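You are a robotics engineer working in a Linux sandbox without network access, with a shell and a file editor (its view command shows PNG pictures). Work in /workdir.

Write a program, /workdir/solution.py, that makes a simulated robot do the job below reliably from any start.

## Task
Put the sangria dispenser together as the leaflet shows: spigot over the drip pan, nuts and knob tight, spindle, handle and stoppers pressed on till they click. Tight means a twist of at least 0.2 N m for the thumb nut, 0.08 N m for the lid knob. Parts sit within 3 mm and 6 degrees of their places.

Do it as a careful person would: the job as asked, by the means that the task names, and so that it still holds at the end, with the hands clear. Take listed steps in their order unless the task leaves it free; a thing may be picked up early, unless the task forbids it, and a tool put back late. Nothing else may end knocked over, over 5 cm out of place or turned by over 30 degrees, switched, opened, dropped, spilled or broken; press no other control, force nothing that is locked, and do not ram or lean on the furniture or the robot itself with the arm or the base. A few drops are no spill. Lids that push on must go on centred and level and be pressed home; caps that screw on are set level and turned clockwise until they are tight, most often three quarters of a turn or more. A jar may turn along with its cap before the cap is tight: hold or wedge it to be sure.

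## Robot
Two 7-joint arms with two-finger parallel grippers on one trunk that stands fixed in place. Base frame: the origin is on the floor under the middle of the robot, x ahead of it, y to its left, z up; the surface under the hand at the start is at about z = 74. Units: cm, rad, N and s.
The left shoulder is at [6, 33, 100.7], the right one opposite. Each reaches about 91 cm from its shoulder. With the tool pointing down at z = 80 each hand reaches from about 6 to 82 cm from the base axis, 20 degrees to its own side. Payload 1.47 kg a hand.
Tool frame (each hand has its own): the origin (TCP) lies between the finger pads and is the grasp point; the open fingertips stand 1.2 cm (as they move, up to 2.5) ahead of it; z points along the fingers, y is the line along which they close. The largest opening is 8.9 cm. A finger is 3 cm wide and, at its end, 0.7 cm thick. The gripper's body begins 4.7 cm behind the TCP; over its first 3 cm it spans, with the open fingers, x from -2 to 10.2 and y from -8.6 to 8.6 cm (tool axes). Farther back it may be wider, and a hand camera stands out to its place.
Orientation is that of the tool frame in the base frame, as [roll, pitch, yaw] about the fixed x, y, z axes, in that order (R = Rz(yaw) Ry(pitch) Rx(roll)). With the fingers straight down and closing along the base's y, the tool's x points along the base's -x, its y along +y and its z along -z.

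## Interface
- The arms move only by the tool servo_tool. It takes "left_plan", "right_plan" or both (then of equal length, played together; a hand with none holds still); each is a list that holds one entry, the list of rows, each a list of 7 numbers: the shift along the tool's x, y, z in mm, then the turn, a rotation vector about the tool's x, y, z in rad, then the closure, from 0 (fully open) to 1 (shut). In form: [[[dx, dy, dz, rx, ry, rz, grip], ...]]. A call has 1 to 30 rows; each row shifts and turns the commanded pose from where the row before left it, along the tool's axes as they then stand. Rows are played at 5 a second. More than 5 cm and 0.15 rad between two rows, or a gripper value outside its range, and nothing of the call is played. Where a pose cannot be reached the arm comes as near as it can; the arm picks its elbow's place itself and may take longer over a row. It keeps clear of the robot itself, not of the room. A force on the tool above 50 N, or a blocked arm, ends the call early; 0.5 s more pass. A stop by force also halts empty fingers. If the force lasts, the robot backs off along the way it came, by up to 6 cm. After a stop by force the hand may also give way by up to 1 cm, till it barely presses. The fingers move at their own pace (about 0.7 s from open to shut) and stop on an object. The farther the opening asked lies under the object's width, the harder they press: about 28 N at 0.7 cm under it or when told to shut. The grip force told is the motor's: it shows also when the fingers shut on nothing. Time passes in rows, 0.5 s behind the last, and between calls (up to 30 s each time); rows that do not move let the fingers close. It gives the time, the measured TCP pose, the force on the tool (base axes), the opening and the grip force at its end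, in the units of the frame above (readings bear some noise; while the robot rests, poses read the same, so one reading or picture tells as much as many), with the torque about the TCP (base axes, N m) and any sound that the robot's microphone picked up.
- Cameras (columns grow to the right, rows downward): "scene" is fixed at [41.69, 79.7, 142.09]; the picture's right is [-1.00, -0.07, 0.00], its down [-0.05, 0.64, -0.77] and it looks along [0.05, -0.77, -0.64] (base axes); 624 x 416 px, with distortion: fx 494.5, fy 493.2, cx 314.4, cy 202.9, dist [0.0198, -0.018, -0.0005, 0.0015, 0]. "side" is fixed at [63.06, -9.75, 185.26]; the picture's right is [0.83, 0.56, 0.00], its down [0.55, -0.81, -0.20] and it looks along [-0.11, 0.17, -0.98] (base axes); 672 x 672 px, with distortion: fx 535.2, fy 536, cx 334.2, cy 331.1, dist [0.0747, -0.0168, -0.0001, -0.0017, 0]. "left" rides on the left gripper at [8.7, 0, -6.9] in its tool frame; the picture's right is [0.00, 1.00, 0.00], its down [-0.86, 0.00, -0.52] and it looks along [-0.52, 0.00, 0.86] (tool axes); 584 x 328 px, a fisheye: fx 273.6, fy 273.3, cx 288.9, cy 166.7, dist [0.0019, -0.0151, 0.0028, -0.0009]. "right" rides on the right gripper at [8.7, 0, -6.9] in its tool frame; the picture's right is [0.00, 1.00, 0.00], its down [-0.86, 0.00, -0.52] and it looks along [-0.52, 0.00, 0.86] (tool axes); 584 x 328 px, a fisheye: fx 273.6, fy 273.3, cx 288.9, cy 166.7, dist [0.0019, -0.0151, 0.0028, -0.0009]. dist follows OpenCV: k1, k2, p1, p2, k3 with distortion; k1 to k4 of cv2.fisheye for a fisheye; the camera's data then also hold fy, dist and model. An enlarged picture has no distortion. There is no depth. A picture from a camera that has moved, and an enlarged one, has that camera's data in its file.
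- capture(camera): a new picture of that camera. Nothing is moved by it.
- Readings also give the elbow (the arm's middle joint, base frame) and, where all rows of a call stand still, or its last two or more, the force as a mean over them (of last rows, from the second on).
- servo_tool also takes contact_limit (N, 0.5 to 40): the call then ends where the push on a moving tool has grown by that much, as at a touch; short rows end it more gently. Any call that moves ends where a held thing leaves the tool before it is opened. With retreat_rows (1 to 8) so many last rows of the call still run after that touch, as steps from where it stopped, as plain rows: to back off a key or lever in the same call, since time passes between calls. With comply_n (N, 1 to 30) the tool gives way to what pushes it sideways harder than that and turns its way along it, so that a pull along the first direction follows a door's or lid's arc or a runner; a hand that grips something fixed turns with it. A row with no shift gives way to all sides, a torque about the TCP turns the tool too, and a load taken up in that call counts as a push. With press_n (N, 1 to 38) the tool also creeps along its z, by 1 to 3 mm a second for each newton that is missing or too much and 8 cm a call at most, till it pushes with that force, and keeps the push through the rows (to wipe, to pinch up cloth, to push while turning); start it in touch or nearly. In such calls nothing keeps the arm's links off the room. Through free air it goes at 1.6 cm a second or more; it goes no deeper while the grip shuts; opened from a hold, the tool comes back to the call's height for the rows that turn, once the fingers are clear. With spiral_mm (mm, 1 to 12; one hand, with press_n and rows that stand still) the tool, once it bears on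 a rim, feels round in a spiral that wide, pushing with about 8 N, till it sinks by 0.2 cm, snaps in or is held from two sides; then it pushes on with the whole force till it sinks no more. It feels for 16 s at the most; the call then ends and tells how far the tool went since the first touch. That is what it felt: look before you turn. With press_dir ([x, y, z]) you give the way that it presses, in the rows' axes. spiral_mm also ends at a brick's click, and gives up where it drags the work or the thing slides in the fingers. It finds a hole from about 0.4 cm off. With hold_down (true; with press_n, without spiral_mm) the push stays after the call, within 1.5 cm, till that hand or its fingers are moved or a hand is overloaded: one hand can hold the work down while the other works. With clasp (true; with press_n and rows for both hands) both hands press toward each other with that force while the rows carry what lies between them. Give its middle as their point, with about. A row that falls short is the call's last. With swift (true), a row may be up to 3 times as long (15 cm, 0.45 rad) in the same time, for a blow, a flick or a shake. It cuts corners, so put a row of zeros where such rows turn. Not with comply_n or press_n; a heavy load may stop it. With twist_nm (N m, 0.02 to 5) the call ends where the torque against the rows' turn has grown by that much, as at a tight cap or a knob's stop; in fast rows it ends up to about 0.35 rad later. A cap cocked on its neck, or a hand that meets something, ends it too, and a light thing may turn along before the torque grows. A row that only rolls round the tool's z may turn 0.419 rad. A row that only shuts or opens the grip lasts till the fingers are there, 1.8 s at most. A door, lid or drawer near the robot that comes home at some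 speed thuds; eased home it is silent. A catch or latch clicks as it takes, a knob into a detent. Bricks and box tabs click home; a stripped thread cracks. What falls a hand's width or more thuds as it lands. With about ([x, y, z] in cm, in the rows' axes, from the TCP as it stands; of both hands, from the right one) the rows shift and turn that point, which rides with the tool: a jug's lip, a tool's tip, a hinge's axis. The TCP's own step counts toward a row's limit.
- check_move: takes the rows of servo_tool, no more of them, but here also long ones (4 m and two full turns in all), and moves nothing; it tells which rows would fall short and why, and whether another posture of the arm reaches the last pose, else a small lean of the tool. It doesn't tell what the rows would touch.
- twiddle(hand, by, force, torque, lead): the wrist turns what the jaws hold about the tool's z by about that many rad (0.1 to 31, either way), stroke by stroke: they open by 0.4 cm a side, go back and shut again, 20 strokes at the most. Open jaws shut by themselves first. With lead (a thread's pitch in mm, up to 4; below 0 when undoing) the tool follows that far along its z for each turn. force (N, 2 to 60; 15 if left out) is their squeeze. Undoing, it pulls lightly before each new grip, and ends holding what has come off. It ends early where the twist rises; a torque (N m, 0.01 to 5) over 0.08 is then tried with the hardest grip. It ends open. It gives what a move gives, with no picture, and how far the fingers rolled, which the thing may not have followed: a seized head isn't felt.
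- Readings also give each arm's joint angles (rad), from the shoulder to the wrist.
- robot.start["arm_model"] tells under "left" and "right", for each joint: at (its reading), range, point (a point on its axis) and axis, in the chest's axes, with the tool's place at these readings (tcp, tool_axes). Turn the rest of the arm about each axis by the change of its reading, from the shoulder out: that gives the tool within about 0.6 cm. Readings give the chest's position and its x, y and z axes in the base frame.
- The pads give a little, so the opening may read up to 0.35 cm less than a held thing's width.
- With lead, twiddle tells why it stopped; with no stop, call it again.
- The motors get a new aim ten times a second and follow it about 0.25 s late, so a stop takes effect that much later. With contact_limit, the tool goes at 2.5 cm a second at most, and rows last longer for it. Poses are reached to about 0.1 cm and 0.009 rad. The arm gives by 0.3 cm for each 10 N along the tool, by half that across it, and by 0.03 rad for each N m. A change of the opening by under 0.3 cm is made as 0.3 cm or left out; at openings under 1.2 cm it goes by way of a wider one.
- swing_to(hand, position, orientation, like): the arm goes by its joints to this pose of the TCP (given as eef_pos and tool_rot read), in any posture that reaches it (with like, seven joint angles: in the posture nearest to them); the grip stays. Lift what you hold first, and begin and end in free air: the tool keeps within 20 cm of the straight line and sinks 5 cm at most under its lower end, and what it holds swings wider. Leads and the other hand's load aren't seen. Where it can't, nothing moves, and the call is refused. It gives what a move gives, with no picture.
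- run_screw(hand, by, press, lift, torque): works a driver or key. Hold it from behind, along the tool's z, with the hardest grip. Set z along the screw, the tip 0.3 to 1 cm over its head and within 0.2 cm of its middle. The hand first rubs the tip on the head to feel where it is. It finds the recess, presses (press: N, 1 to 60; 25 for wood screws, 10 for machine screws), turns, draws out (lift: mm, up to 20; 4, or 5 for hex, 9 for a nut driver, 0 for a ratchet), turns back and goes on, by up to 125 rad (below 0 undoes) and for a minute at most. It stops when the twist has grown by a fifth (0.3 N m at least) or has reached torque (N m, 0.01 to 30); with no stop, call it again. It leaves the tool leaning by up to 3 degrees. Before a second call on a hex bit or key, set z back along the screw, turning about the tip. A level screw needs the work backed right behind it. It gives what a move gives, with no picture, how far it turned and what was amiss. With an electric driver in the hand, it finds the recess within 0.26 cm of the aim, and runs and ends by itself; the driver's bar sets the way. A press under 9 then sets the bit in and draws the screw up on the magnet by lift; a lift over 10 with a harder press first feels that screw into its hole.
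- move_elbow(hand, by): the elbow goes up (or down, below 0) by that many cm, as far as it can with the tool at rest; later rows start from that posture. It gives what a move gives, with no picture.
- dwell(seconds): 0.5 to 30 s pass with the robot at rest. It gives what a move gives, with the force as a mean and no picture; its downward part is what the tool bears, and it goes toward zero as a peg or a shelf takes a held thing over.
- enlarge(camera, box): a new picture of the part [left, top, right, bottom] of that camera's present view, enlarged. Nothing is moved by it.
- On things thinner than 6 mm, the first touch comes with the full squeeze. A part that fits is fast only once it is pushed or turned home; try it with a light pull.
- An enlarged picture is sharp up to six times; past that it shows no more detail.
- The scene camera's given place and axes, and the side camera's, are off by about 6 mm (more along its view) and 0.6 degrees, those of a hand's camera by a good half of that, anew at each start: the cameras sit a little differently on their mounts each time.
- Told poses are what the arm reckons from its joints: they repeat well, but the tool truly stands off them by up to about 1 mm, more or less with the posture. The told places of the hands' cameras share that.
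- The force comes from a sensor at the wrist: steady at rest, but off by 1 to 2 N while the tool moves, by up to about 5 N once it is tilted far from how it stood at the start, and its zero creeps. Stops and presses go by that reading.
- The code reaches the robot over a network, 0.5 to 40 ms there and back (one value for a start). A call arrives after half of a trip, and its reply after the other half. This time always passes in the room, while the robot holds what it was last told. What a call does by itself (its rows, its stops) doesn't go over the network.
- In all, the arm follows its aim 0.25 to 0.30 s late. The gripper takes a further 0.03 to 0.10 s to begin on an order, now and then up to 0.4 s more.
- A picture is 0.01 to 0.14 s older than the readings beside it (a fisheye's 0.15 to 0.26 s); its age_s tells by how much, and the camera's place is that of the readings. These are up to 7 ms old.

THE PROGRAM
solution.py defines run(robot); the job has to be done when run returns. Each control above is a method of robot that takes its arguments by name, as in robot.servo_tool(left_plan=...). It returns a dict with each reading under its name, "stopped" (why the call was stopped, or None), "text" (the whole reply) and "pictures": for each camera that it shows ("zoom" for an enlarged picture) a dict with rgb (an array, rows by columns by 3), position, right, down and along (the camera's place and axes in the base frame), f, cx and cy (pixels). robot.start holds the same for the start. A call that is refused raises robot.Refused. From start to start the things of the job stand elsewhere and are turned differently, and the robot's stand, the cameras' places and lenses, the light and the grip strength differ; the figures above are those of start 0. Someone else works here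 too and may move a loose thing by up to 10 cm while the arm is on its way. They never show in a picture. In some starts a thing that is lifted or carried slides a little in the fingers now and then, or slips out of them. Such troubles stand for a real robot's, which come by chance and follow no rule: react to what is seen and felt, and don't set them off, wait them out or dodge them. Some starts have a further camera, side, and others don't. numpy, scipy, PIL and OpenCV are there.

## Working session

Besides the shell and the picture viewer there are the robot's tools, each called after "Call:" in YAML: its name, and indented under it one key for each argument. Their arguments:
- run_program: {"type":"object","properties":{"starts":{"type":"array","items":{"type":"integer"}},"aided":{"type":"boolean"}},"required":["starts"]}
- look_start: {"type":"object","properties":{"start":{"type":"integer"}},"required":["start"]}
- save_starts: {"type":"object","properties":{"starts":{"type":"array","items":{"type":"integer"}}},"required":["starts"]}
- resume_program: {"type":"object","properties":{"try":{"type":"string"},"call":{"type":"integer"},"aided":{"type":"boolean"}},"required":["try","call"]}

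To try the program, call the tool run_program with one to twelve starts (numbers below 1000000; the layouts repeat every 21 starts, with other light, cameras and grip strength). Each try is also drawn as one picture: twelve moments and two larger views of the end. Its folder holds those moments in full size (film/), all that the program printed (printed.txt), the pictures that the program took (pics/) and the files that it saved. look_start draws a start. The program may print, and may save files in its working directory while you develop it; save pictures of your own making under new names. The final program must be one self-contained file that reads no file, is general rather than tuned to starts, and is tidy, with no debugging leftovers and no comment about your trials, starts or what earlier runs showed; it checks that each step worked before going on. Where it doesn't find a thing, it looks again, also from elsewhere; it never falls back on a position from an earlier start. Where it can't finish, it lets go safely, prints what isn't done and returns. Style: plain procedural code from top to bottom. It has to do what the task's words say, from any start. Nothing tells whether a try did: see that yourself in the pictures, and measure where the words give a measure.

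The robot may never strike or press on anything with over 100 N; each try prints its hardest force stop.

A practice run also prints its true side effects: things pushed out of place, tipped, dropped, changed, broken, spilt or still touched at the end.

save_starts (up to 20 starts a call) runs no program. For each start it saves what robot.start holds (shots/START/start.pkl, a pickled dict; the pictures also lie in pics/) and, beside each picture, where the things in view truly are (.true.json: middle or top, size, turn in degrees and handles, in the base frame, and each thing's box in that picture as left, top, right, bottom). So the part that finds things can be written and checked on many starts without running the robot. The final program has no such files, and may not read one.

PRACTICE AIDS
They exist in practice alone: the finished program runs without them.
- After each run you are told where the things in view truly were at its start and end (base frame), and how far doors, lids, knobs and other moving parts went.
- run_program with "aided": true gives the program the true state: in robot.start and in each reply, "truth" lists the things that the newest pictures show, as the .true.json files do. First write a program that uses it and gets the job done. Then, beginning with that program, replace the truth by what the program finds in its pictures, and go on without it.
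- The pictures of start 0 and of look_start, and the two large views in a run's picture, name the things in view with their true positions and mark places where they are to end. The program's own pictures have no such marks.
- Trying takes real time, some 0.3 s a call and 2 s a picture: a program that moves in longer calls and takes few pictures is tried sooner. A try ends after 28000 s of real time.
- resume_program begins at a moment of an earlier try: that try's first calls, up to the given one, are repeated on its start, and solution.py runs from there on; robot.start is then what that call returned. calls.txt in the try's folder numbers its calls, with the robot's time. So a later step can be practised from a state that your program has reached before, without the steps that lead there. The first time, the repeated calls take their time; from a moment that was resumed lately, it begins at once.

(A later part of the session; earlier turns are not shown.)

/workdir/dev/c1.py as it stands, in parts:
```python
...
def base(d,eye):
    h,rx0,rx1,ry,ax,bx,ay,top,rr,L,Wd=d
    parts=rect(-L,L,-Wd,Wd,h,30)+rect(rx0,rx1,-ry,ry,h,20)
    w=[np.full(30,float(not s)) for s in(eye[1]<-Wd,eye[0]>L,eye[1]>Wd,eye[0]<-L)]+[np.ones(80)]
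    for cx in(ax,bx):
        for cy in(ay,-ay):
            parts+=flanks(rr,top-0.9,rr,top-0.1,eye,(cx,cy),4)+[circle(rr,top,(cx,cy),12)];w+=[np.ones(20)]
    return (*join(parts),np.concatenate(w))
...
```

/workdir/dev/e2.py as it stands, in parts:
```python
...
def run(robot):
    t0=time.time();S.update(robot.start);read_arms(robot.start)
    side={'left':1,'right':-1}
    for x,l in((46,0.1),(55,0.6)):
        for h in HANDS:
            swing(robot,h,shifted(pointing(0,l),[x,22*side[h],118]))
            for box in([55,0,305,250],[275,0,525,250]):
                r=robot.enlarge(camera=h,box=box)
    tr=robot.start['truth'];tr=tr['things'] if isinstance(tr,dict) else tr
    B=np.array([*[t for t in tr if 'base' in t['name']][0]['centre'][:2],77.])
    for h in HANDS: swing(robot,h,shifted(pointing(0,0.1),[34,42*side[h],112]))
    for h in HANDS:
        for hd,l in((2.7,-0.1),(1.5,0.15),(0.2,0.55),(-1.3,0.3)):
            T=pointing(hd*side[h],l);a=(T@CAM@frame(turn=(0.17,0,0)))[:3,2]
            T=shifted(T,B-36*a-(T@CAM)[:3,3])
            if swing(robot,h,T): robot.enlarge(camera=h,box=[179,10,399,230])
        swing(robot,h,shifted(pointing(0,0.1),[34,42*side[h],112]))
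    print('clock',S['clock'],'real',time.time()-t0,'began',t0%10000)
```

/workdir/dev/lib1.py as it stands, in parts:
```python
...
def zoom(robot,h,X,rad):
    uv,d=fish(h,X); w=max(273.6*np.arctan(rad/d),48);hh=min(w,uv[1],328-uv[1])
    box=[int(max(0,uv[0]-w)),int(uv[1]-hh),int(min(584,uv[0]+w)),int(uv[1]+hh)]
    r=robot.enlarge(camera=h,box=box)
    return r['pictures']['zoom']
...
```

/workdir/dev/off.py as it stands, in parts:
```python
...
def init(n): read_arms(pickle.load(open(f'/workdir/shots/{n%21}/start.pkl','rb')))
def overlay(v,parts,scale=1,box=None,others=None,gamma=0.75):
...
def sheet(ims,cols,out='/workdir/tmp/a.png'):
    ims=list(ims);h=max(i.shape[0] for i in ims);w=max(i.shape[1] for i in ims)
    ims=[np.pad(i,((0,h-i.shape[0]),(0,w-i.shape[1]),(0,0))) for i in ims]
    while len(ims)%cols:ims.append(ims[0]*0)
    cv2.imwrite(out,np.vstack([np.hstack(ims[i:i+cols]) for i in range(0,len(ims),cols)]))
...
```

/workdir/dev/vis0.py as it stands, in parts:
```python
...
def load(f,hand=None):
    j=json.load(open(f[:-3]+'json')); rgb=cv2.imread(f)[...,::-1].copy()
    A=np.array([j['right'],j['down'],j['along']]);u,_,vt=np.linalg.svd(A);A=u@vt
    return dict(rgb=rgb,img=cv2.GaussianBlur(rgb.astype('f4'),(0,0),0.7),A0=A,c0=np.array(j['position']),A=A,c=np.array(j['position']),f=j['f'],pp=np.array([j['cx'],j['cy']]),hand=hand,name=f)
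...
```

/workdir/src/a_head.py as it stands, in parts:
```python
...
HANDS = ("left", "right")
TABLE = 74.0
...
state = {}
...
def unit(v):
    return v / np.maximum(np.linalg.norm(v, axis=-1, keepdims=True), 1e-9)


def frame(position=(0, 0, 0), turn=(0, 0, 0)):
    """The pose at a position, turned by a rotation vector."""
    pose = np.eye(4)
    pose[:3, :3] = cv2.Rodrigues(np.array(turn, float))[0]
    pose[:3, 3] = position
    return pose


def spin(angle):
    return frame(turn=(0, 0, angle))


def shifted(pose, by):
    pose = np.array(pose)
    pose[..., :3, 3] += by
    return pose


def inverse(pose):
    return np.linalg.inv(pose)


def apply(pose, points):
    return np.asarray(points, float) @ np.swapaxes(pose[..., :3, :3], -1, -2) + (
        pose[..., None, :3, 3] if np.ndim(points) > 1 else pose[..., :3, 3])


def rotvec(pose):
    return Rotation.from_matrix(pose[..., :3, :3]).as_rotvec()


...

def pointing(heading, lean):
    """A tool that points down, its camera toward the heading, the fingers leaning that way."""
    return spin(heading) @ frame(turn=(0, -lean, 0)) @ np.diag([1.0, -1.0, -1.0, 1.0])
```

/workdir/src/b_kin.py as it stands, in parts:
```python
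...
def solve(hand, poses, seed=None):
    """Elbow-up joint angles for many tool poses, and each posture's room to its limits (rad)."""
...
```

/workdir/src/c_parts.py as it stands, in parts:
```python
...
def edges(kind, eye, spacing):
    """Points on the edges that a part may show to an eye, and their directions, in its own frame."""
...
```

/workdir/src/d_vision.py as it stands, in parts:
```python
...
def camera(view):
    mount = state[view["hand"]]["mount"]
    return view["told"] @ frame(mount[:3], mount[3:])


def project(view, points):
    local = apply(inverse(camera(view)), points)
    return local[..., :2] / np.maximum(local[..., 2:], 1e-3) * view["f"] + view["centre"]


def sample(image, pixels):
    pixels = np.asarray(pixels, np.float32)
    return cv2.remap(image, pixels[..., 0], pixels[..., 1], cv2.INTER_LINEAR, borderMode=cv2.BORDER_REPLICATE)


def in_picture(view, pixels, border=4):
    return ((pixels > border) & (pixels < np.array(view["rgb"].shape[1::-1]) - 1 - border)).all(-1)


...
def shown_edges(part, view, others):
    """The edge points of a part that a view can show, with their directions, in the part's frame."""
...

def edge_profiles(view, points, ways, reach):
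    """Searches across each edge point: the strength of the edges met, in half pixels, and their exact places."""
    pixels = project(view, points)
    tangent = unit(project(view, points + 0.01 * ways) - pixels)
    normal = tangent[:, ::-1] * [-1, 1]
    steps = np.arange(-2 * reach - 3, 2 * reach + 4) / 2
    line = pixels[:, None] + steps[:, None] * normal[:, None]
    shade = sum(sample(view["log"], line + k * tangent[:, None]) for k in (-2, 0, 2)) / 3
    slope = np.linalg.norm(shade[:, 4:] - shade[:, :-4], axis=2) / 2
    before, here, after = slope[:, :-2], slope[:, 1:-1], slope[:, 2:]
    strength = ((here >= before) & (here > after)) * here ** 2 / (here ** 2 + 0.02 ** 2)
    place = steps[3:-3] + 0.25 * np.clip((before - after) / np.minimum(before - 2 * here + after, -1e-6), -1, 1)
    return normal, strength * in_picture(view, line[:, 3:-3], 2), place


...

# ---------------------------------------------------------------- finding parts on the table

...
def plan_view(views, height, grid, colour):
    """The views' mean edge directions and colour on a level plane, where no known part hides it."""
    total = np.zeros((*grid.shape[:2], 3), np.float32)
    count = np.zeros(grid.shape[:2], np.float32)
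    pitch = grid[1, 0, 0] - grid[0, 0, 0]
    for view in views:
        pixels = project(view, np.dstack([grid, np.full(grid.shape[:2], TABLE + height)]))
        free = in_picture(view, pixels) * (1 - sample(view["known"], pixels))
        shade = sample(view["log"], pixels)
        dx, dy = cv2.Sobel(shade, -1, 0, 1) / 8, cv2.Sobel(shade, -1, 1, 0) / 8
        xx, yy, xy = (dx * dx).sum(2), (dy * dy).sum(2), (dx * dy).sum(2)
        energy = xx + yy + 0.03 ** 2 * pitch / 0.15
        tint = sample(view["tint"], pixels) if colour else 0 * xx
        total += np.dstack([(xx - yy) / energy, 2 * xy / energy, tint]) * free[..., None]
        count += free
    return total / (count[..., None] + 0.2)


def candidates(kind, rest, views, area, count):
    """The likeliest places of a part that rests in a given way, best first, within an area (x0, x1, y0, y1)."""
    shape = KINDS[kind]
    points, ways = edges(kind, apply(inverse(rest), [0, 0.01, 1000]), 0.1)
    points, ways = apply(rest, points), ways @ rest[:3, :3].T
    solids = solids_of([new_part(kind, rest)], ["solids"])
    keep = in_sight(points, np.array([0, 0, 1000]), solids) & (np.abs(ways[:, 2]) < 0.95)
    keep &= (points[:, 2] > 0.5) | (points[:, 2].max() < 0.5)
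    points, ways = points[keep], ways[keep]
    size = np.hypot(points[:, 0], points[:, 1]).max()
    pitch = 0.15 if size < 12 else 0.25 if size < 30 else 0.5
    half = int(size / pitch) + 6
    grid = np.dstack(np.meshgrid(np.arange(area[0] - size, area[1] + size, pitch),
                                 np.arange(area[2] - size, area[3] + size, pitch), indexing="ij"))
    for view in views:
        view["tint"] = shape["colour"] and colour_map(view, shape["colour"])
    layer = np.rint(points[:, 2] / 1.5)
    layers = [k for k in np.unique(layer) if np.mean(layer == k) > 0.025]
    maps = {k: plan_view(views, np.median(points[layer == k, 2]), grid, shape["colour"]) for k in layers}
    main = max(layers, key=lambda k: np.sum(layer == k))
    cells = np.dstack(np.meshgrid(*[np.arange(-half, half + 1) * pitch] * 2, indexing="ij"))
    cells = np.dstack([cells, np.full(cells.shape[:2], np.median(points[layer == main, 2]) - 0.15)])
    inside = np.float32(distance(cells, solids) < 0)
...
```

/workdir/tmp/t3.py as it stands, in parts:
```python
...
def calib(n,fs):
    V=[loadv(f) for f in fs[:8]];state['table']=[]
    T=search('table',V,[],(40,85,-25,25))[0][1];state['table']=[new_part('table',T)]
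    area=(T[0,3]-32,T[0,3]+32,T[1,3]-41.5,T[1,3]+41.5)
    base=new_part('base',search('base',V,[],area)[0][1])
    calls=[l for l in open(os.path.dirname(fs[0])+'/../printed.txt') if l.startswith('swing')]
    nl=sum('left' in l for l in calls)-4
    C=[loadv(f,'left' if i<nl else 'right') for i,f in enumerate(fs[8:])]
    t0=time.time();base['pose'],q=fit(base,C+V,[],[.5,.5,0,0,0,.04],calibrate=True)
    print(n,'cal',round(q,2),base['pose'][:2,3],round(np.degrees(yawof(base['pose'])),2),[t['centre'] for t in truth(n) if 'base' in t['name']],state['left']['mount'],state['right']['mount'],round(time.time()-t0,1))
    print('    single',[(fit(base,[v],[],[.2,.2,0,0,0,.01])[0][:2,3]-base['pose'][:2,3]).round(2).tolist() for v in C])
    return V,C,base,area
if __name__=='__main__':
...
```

View /workdir/tmp/a.png

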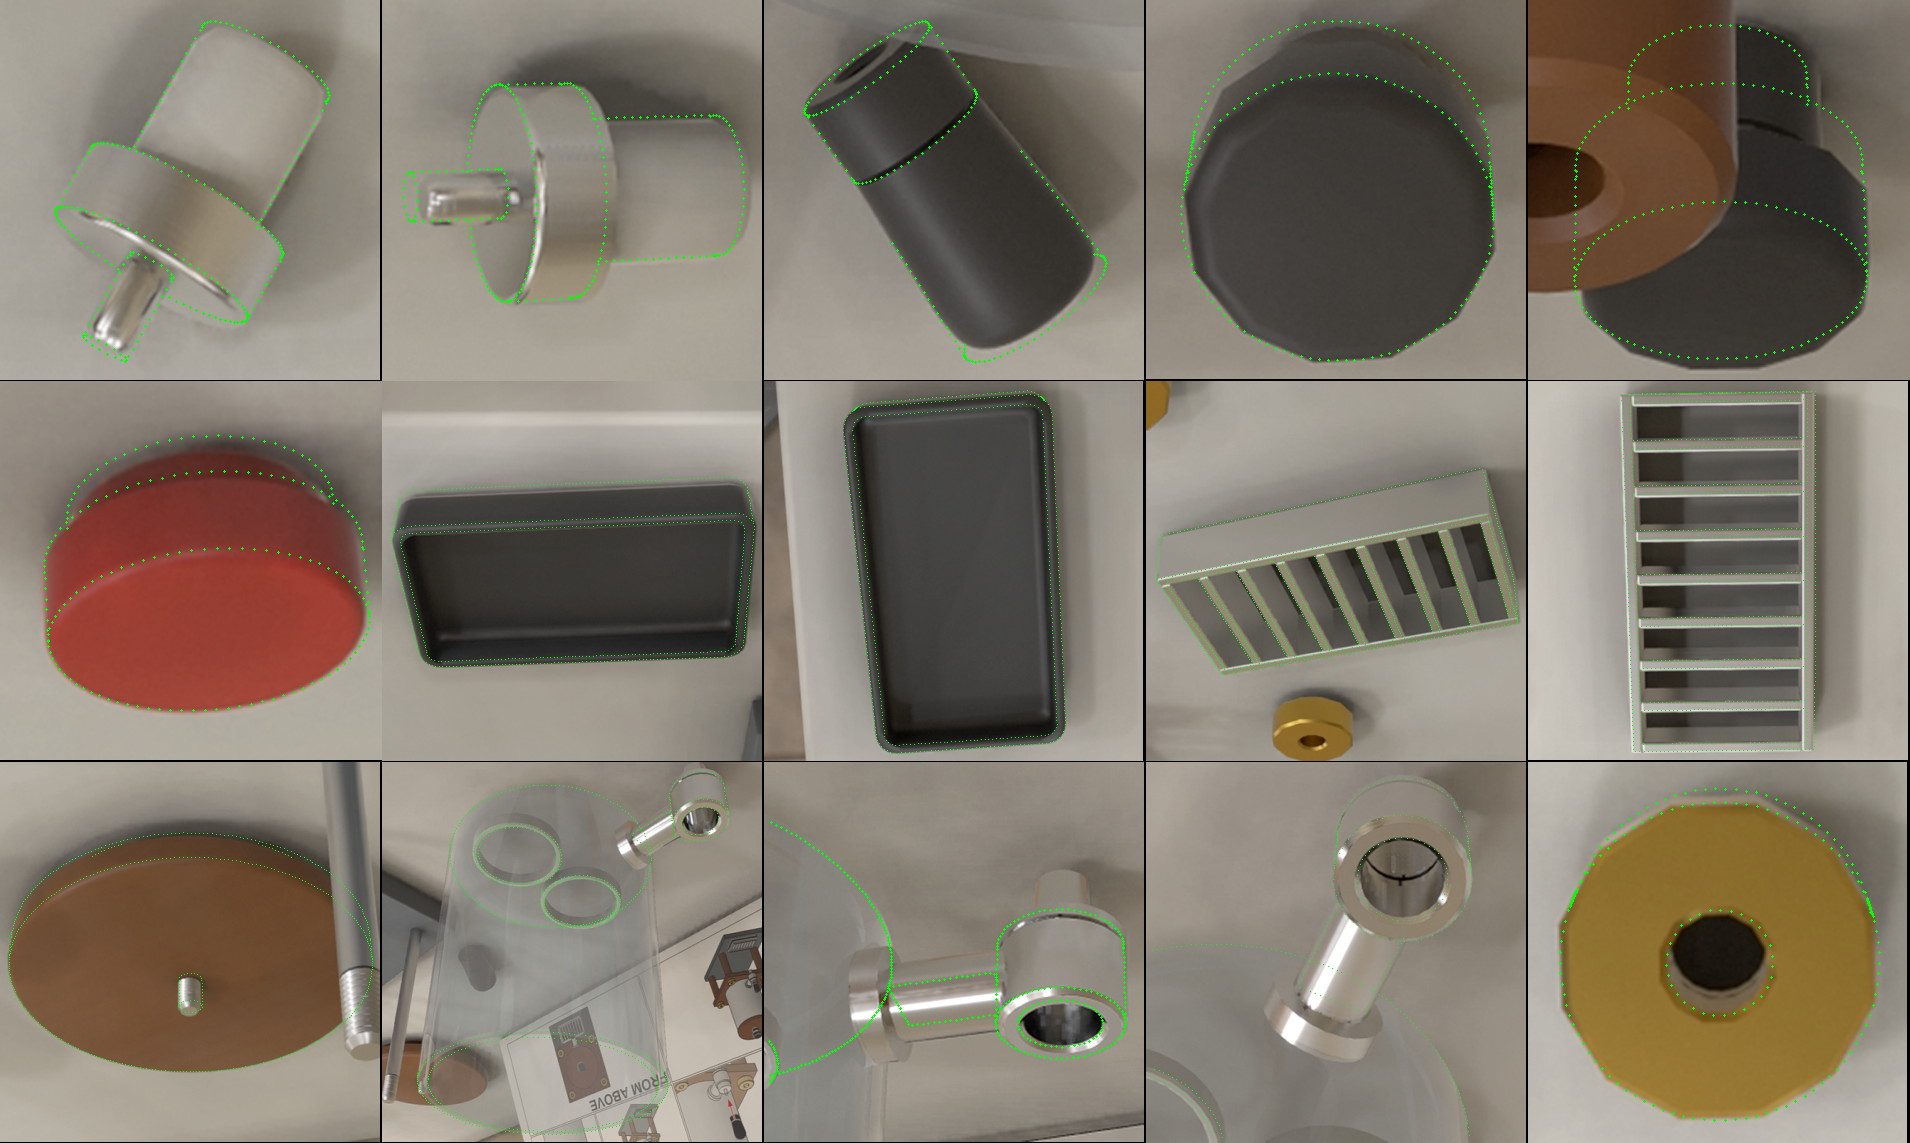

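```bash
cd /workdir && python3 - <<'EOF'
__name__='x';exec(open('/workdir/tmp/t3.py').read())
ims=[]
for n,idx in ((2,(0,1,2)),(3,(4,6,7))):
    init(n);V,C,base,area=calib(n,sorted(glob.glob(f'runs/012_start{n}/pics/*zoom.png')))
    ims+=[overlay(C[i],[base],1.0) for i in idx]
sheet(ims,3)
EOF
```

```text
2 cal 0.71 [62.686 -4.17 ] -179.9 [[62.8, -4.2, 81.1]] [ 0.35  -0.382 -0.09  -0.001  0.001 -0.002] [-0.519  0.219 -0.07   0.003 -0.001 -0.003] 2.0
    single [[-0.19, 0.24], [0.01, 0.05], [-0.05, 0.01], [0.01, -0.03], [-0.03, 0.01], [0.02, -0.01]]
3 cal 0.63 [48.157  5.615] 1.63 [[48.4, 5.6, 81.1]] [-0.206  0.209 -0.279 -0.001  0.005 -0.001] [ 0.257 -0.191 -0.356 -0.007 -0.005 -0.001] 2.4
    single [[-0.02, 0.05], [0.02, -0.02], [-0.02, 0.04], [0.01, -0.0], [0.17, 0.18], [0.03, 0.05], [0.01, 0.17], [0.33, -0.03]]
```

View /workdir/tmp/a.png

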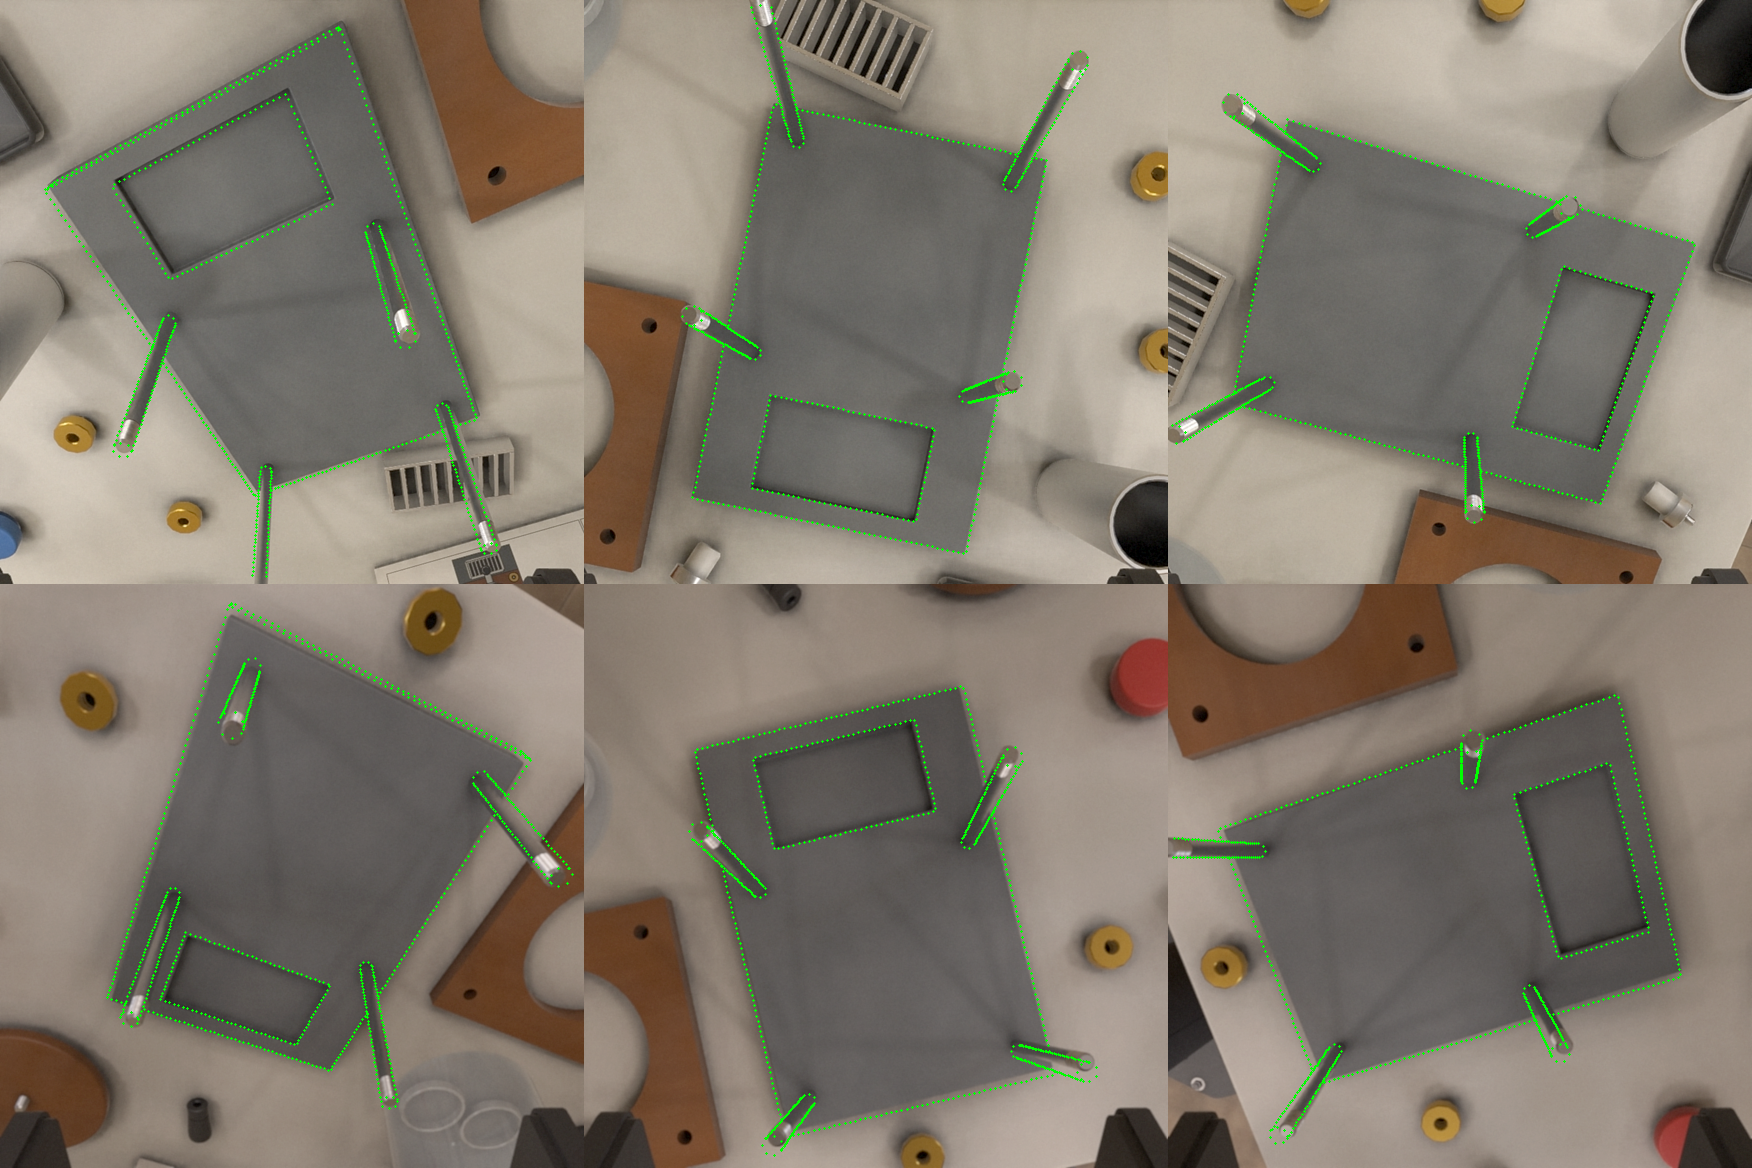

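```bash
cd /workdir && python3 - <<'EOF'
s=open('/workdir/src/d_vision.py').read()
a=s.index('def edge_profiles');b=s.index('# ---------------------------------------------------------------- finding parts')
s=s[:a]+'''def edge_normals(view, points, ways):
    """Where edge points lie in a view, and the directions across their edges."""
    pixels = project(view, points)
    return pixels, unit(project(view, points + 0.01 * ways) - pixels)[:, ::-1] * [-1, 1]


def edge_profiles(view, pixels, normals, reach):
    """Searches across each edge point: the strength of the edges met, by half pixels, and their exact places."""
    steps = np.arange(-2 * reach - 3, 2 * reach + 4) / 2
    line = pixels[:, None] + steps[:, None] * normals[:, None]
    shade = sum(sample(view["log"], line + k * normals[:, None, ::-1] * [-1, 1]) for k in (-2, 0, 2)) / 3
    slope = np.linalg.norm(shade[:, 4:] - shade[:, :-4], axis=2) / 2
    before, here, after = slope[:, :-2], slope[:, 1:-1], slope[:, 2:]
    strength = ((here >= before) & (here > after)) * here ** 2 / (here ** 2 + 0.02 ** 2)
    place = steps[3:-3] + 0.25 * np.clip((before - after) / np.minimum(before - 2 * here + after, -1e-6), -1, 1)
    return strength * in_picture(view, line[:, 3:-3], 2), place


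def edge_slopes(view, points, normals, pivot):
    """How many pixels edge points move across their edges with a shift and a turn in the pivot's axes."""
    eye = camera(view)
    local = apply(inverse(eye), points)
    pull = np.column_stack([normals, -(normals * local[:, :2]).sum(1) / local[:, 2]]) * view["f"] / local[:, 2:]
    pull = pull @ eye[:3, :3].T @ pivot[:3, :3]
    return np.hstack([pull, np.cross(apply(inverse(pivot), points), pull)])


def fit(part, views, others, spread, pivot=None):
    """The pose in which a part's edges meet those in the views, and the share of them that do.

    spread tells how far the part may be off, as a shift and a turn in the pivot's axes.
    """
    part = dict(part)
    pivot = frame(part["pose"][:3, 3]) if pivot is None else pivot
    spread = np.asarray(spread) + 1e-6
    total = np.zeros(6)
    random = np.random.default_rng(0)
    for number, scatter in enumerate((1.5, 0.7, 0.3, 0.1, 0, 0, 0)):
        if number % 2 == 0:
            shown = [(view, *shown_edges(part, view, others)) for view in views]
            shown = [entry for entry in shown if len(entry[1])]
            if sum(len(entry[1]) for entry in shown) < 15:
                return part["pose"], 0.0
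        placed = [(view, apply(part["pose"], points), ways @ part["pose"][:3, :3].T) for view, points, ways in shown]
        placed = [(view, points, *edge_normals(view, points, ways)) for view, points, ways in placed]
        slopes = np.vstack([edge_slopes(view, points, normals, pivot) for view, points, _, normals in placed])
        trials = random.uniform(-scatter, scatter, (1200 if scatter else 1, 6)) * spread
        trials[0] = 0
        moves = trials @ slopes.T
        reach = int(np.clip(np.percentile(np.abs(moves[:50]), 99), 3, 70))
        profiles = [edge_profiles(view, pixels, normals, reach) for view, _, pixels, normals in placed]
        strength, place = (np.vstack([profile[i] for profile in profiles]) for i in (0, 1))
        rows = np.arange(len(strength))
        if scatter:
            blur = max(2.0, reach / 5)
            merit = ndimage.gaussian_filter1d(ndimage.maximum_filter1d(strength, int(blur) * 2 + 1), blur / 2)
            merit = merit[rows, np.clip(np.rint(2 * (moves + reach)).astype(int), 0, 4 * reach)].mean(1)
            step = trials[np.argmax(merit - 0.005 * (((total + trials) / spread) ** 2).sum(1))]
        else:
            best = np.argmax(strength * np.exp(-0.5 * (place / 2.5) ** 2), axis=1)
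            weight, miss, step = strength[rows, best], place[rows, best], np.zeros(6)
            for _ in range(6):
                trust = weight / (1 + ((miss - slopes @ step) / 1.5) ** 2) ** 2
                step = np.linalg.solve(slopes.T @ (slopes * trust[:, None]) + np.diag(4 / spread ** 2),
                                       slopes.T @ (trust * miss) - 4 * total / spread ** 2)
        total += step
        part["pose"] = pivot @ frame(step[:3], step[3:]) @ inverse(pivot) @ part["pose"]
        pivot = pivot @ frame(step[:3])
    return part["pose"], float(np.mean(weight * np.exp(-0.5 * ((miss - slopes @ step) / 1.2) ** 2)))


def calibrate(base, views):
    """Fits the mounts of the hands' cameras, and the base's pose, so that all views of the base agree."""
    prior = np.diag(np.r_[1, 1, 0.1, 1e-4, 1e-4, 1, np.tile([0.4, 0.4, 0.5, 0.007, 0.007, 0.007], 2)] ** -2.0)
    for spread in ([0.5, 0.5, 0.5, 0.004, 0.004, 0.015], [0.2, 0.2, 0.2, 0.005, 0.005, 0.008]):
        pivot, blocks = frame(base["pose"][:3, 3]), []
        for view in views:
            pose, quality = fit(base, [view], [], spread)
            points, ways = shown_edges(base, view, [])
            if quality < 0.4 or len(points) < 150:
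                continue
            placed = apply(base["pose"], points)
            pixels, normals = edge_normals(view, placed, ways @ base["pose"][:3, :3].T)
            block = np.zeros((len(points), 19))
            block[:, :6] = edge_slopes(view, placed, normals, pivot)
            first = 6 + 6 * HANDS.index(view["hand"])
            block[:, first:first + 6] = -edge_slopes(view, placed, normals, camera(view))
            block[:, 18] = ((project(view, apply(pose, points)) - pixels) * normals).sum(1)
            blocks.append(block * np.linalg.norm(view["told"][:3, 3] - pivot[:3, 3]) / view["f"] / len(points) ** 0.5)
        total = np.r_[np.zeros(6), state["left"]["mount"], state["right"]["mount"]]
        misses = np.full(len(blocks), 0.05)
        for _ in range(8):
            rows = np.vstack([block / (0.02 + miss ** 2 / 0.06) for block, miss in zip(blocks, misses)])
            step = np.linalg.solve(rows[:, :18].T @ rows[:, :18] + prior, rows[:, :18].T @ rows[:, 18] - prior @ total)
            misses = np.array([np.linalg.norm(block @ np.r_[step, -1]) for block in blocks])
        base["pose"] = pivot @ frame(step[:3], step[3:6]) @ inverse(pivot) @ base["pose"]
        state["left"]["mount"], state["right"]["mount"] = (total + step)[6:12], (total + step)[12:]
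    return misses


'''+s[b:]
s=s.replace("""    pitch = 0.15 if size < 12 else 0.25 if size < 30 else 0.5
    half = int(size / pitch) + 6
    grid = np.dstack(np.meshgrid(np.arange(area[0] - size, area[1] + size, pitch),
                                 np.arange(area[2] - size, area[3] + size, pitch), indexing="ij"))
""","""    pitch = 0.15 if size < 8 else 0.3 if size < 40 else 0.6
    half = int(size / pitch) + 6
    grid = np.dstack(np.meshgrid(np.arange(area[0] - size, area[1] + size, pitch),
                                 np.arange(area[2] - size, area[3] + size, pitch), indexing="ij"))
""")
a=s.index('    total = np.zeros((*grid.shape[:2], 3)');b=s.index('def candidates')
s=s[:a]+'''    coarse = grid.shape[1::-1]
    if grid[1, 0, 0] - grid[0, 0, 0] > 0.2:
        grid = cv2.resize(grid, None, fx=2, fy=2)
    total = np.zeros((*grid.shape[:2], 3), np.float32)
    count = np.zeros(grid.shape[:2], np.float32)
    for view in views:
        pixels = project(view, np.dstack([grid, np.full(grid.shape[:2], TABLE + height)]))
        free = in_picture(view, pixels) * (1 - sample(view["known"], pixels))
        shade = sample(view["log"], pixels)
        dx, dy = cv2.Sobel(shade, -1, 0, 1) / 8, cv2.Sobel(shade, -1, 1, 0) / 8
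        xx, yy, xy = (cv2.transform(product, np.ones((1, 3))) for product in (dx * dx, dy * dy, dx * dy))
        energy = xx + yy + 0.03 ** 2
        tint = sample(view["tint"], pixels) if colour else 0 * xx
        total += np.dstack([(xx - yy) / energy, 2 * xy / energy, tint]) * free[..., None]
        count += free
    return cv2.resize(total / (count[..., None] + 0.2), coarse, interpolation=cv2.INTER_AREA)


'''+s[b:]
open('/workdir/src/d_vision.py','w').write(s)
s=open('/workdir/tmp/t3.py').read()
s=s.replace("base['pose'],q=fit(base,C+V,[],[.5,.5,0,0,0,.04],calibrate=True)","q=calibrate(base,C+V)").replace("round(q,2),base","q.round(2),base")
open('/workdir/tmp/t3.py','w').write(s)
EOF
python3 - <<'EOF'
__name__='x';exec(open('/workdir/tmp/t3.py').read())
for n in (1,2,3,4,5,10): init(n);calib(n,sorted(glob.glob(f'runs/012_start{n}/pics/*zoom.png')))
EOF
```

```text
1 cal [0.05 0.03 0.04 0.03 0.01 0.01 0.02 0.02 0.01 0.05] [58.54   5.587] -177.07 [[58.7, 5.6, 81.1]] [ 0.216  0.092 -0.046 -0.004 -0.004  0.003] [-0.047  0.016 -0.234  0.002 -0.001 -0.002] 1.6
    single [[0.01, -0.05], [-0.02, 0.03], [0.02, -0.02], [-0.01, -0.01], [-0.01, -0.0], [0.01, 0.01]]
2 cal [0.23 0.01 0.12 0.01 0.01 0.02 0.23 0.02 0.01 0.02] [62.696 -4.183] -179.97 [[62.8, -4.2, 81.1]] [ 0.395 -0.412  0.144 -0.003  0.001 -0.003] [-0.518  0.126  0.049  0.002 -0.002 -0.002] 1.5
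    single [[-0.04, 0.25], [-0.0, 0.01], [-0.11, 0.09], [-0.0, -0.01], [0.0, 0.0], [0.01, -0.01]]
3 cal [0.24 0.14 0.05 0.18 0.06 0.03 0.02 0.03 0.04 0.04 0.02 0.02] [48.309  5.671] 1.73 [[48.4, 5.6, 81.1]] [-0.108  0.132 -0.209  0.001  0.002 -0.002] [ 0.051  0.035 -0.768 -0.003 -0.001  0.006] 1.9
    single [[-0.29, 0.01], [-0.17, 0.04], [0.0, 0.05], [-0.06, -0.2], [0.07, 0.02], [0.03, 0.02], [0.01, -0.0], [0.03, 0.03]]
4 cal [0.06 0.1  0.08 0.02 0.04 0.03 0.01 0.01 0.01 0.01 0.01] [52.862 -5.317] -178.6 [[53.0, -5.2, 81.1]] [-0.029 -0.184 -0.522 -0.004  0.001  0.   ] [ 0.299  0.068  0.074  0.002  0.004 -0.005] 1.8
    single [[-0.06, -0.01], [-0.11, 0.02], [-0.03, 0.09], [-0.02, 0.01], [0.04, 0.01], [0.02, 0.01], [0.0, -0.0]]
5 cal [0.04 0.02 0.02 0.05 0.02 0.07 0.1  0.01 0.03 0.04] [ 51.928 -12.818] -175.09 [[51.9, -12.8, 81.1]] [-0.039 -0.139 -0.591 -0.002  0.004  0.003] [-0.15  -0.171  0.458  0.003  0.004 -0.004] 1.7
    single [[-0.02, -0.01], [-0.01, 0.0], [-0.0, -0.01], [0.02, 0.04], [-0.01, 0.0], [0.08, 0.02]]
10 cal [0.03 0.02 0.02 0.02 0.02 0.07 0.06 0.02 0.01 0.02] [35.284 -6.327] -169.37 [[35.3, -6.2, 81.1]] [ 0.118  0.075 -0.624 -0.001 -0.    -0.001] [ 0.105 -0.07  -0.013  0.     0.002  0.006] 2.0
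    single [[0.04, 0.01], [0.01, 0.01], [0.0, 0.02], [0.02, 0.01], [-0.02, -0.01], [-0.06, -0.02], [-0.0, -0.06], [-0.02, -0.01]]
```

```bash
cd /workdir && python3 - <<'EOF'
__name__='x';exec(open('/workdir/tmp/t3.py').read())
src=open('src/d_vision.py').read().replace("block / (0.02 + miss ** 2 / 0.06)","block / 0.03")
exec(src)
for n in (2,3):
    init(n);V,C,base,area=calib(n,sorted(glob.glob(f'runs/012_start{n}/pics/*zoom.png')))
    for v in C:
        P,q=fit(base,[v],[],[.5,.5,.5,.02,.02,.02]);d=inverse(camera(v))@base['pose']@inverse(P)@camera(v)
        print(v['hand'],round(q,2),'cam err',d[:3,3].round(2),rotvec(d).round(4),json.load(open(v['name'][:-3]+'json')).get('age_s'))
print(open(C[0]['name'][:-3]+'json').read())
EOF
```

```text
2 cal [0.06 0.03 0.05 0.05 0.05 0.07 0.04 0.03 0.06 0.03] [62.711 -4.112] 179.96 [[62.8, -4.2, 81.1]] [ 0.311 -0.495  0.373 -0.004  0.    -0.   ] [-0.499  0.093  0.198  0.002 -0.003 -0.002] 1.5
    single [[0.0, 0.04], [0.01, 0.05], [-0.03, 0.05], [0.0, -0.05], [0.03, -0.06], [-0.04, -0.08]]
left 0.83 cam err [ 0.12  0.22 -0.08] [ 0.004 -0.004 -0.001] 0.208
left 0.82 cam err [-0.    0.03 -0.03] [ 0.     0.002 -0.002] 0.218
left 0.82 cam err [ 0.19  0.06 -0.04] [ 0.003 -0.005 -0.001] 0.209
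right 0.85 cam err [ 0.03 -0.    0.09] [-0.001 -0.001  0.002] 0.213
right 0.79 cam err [-0.13  0.01  0.03] [-0.001  0.002  0.003] 0.238
right 0.81 cam err [-0.02 -0.12  0.02] [-0.001  0.001  0.003] 0.232
3 cal [0.09 0.07 0.06 0.07 0.09 0.07 0.04 0.1  0.04 0.05 0.03 0.02] [48.242  5.638] 1.76 [[48.4, 5.6, 81.1]] [-0.141  0.255 -0.16   0.002  0.004 -0.003] [ 0.018  0.016 -0.877 -0.004  0.001  0.006] 2.0
    single [[-0.1, 0.02], [-0.07, -0.05], [-0.05, 0.02], [-0.06, -0.06], [0.11, 0.06], [0.08, 0.05], [0.05, 0.01], [0.11, 0.05]]
left 0.85 cam err [-0.05 -0.08 -0.04] [-0.005  0.003 -0.001] 0.184
left 0.83 cam err [-0.16 -0.12 -0.12] [-0.003  0.006 -0.001] 0.178
left 0.77 cam err [-0.09 -0.15 -0.11] [-0.004  0.004 -0.   ] 0.163
left 0.81 cam err [-0.11  0.07 -0.04] [ 0.     0.001 -0.001] 0.163
right 0.82 cam err [0.14 0.05 0.01] [ 0.005 -0.004  0.001] 0.259
right 0.79 cam err [0.06 0.11 0.04] [ 0.004 -0.     0.003] 0.25
right 0.77 cam err [-0.02 -0.01  0.03] [-0.001  0.001  0.001] 0.255
right 0.74 cam err [0.   0.02 0.01] [-0.001 -0.003  0.001] 0.246
{"position": [33.53, 12.6, 109.04], "right": [0.4277, 0.904, -0.0022], "down": [0.7215, -0.3399, 0.6032], "along": [0.5446, -0.2595, -0.7976], "f": 601.6, "cx": 291.6, "cy": 425.1, "age_s": 0.184}
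```

```bash
cd /workdir && python3 - <<'EOF'
s=open('/workdir/src/d_vision.py').read()
a=s.index('def calibrate');b=s.index('# ---------------------------------------------------------------- finding parts')
s=s[:a]+'''def calibrate(hand, base, views):
    """Fits the mount of a hand's camera so that its views of the base agree. Gives how far each is off."""
    prior = np.diag(np.array([1, 1, 0.1, 0.001, 0.001, 1, 0.4, 0.4, 0.5, 0.007, 0.007, 0.007]) ** -2.0)
    for spread in ([0.5, 0.5, 0.5, 0.004, 0.004, 0.015], [0.2, 0.2, 0.2, 0.005, 0.005, 0.008]):
        pivot, blocks = frame(base["pose"][:3, 3]), []
        for view in views:
            pose, quality = fit(base, [view], [], spread)
            points, ways = shown_edges(base, view, [])
            if quality > 0.45 and len(points) > 150:
                placed = apply(base["pose"], points)
                pixels, normals = edge_normals(view, placed, ways @ base["pose"][:3, :3].T)
                block = np.column_stack([edge_slopes(view, placed, normals, pivot),
                                         -edge_slopes(view, placed, normals, camera(view)),
                                         ((project(view, apply(pose, points)) - pixels) * normals).sum(1)])
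                blocks.append(block * np.linalg.norm((view["told"] - pivot)[:3, 3]) / view["f"] / len(points) ** 0.5)
        if len(blocks) < 2:
            return np.ones(1)
        total = np.r_[0, 0, base["pose"][2, 3] - TABLE, rotvec(base["pose"] @ inverse(level(base["pose"]))), state[hand]["mount"]]
        misses = np.zeros(len(blocks))
        for _ in range(4):
            rows = np.vstack([block / np.hypot(0.02, miss / 3) for block, miss in zip(blocks, misses)])
            step = np.linalg.solve(rows[:, :12].T @ rows[:, :12] + prior, rows[:, :12].T @ rows[:, 12] - prior @ total)
            misses = np.array([np.linalg.norm(block @ np.r_[step, -1]) for block in blocks])
        base["pose"] = pivot @ frame(step[:3], step[3:6]) @ inverse(pivot) @ base["pose"]
        state[hand]["mount"] = (total + step)[6:]
    return misses


'''+s[b:]
open('/workdir/src/d_vision.py','w').write(s)
s=open('/workdir/src/a_head.py').read()
s=s.replace('''def pointing(''','''def yaw_of(pose):
    return np.arctan2(pose[1, 0] - pose[0, 1], pose[0, 0] + pose[1, 1])


def level(pose):
    """The same pose, set exactly upright."""
    return shifted(spin(yaw_of(pose)), pose[:3, 3])


def pointing(''')
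open('/workdir/src/a_head.py','w').write(s)
s=open('/workdir/tmp/t3.py').read()
a=s.index("    t0=time.time();q=cal");b=s.index("    return V,C")
s=s[:a]+'''    for h in HANDS:
        b=dict(base);q=calibrate(h,b,[v for v in C+V if v['hand']==h]);print(n,h,q.round(2),b['pose'][:3,3],round(np.degrees(yaw_of(b['pose'])),2),rotvec(b['pose']@inverse(level(b['pose'])))[:2],state[h]['mount'])
    base['pose']=level(b['pose']);base['pose'][2,3]=74
'''+s[b:]
open('/workdir/tmp/t3.py','w').write(s)
EOF
python3 - <<'EOF'
__name__='x';exec(open('/workdir/tmp/t3.py').read())
for n in (1,2,3,4,5,10): init(n);calib(n,sorted(glob.glob(f'runs/012_start{n}/pics/*zoom.png')))
EOF
```

```text
1 left [0.03 0.03 0.03 0.01 0.01] [58.547  5.56  73.935] -176.98 [0. 0.] [ 0.229  0.068 -0.053 -0.004 -0.004  0.002]
1 right [0.03 0.01 0.02 0.02 0.03] [58.528  5.595 74.028] -177.08 [0. 0.] [-0.032  0.021 -0.284  0.002 -0.001 -0.003]
2 left [0.03 0.03 0.02 0.04 0.05] [62.703 -4.057 73.669] 179.94 [0. 0.] [ 0.368 -0.477  0.321 -0.004 -0.002 -0.001]
2 right [0.01 0.02 0.01 0.02 0.02] [62.697 -4.187 73.868] -179.94 [-0. -0.] [-0.524  0.137  0.031  0.002 -0.001 -0.002]
3 left [0.03 0.03 0.05 0.02 0.03 0.01] [48.171  5.611 73.904] 1.68 [0. 0.] [-0.173  0.227 -0.174  0.     0.004 -0.002]
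3 right [0.02 0.02 0.03 0.03 0.03 0.02] [48.335  5.684 73.93 ] 1.79 [ 0. -0.] [ 0.079  0.07  -0.792 -0.002 -0.002  0.006]
4 left [0.03 0.04 0.02 0.02 0.03 0.03] [52.8   -5.302 73.997] -178.64 [0. 0.] [ 0.088 -0.179 -0.609 -0.005 -0.001  0.001]
4 right [0.02 0.02 0.01 0.02 0.01] [52.886 -5.314 73.965] -178.6 [-0. -0.] [ 0.334  0.066  0.077  0.002  0.003 -0.005]
5 left [0.03 0.02 0.02 0.04 0.03] [ 51.938 -12.83   73.851] -175.07 [0. 0.] [-0.014 -0.193 -0.514 -0.003  0.004  0.003]
5 right [0.02 0.04 0.02 0.01 0.03] [ 51.973 -12.779  74.004] -175.09 [0. 0.] [-0.154 -0.137  0.447  0.005  0.003 -0.004]
10 left [0.01 0.01 0.02 0.01 0.01] [35.299 -6.311 73.921] -169.38 [0. 0.] [ 0.122  0.066 -0.655 -0.001 -0.    -0.001]
10 right [0.02 0.02 0.02 0.02 0.02] [35.23  -6.356 74.006] -169.12 [0. 0.] [ 0.032 -0.02  -0.164  0.     0.004  0.002]
```

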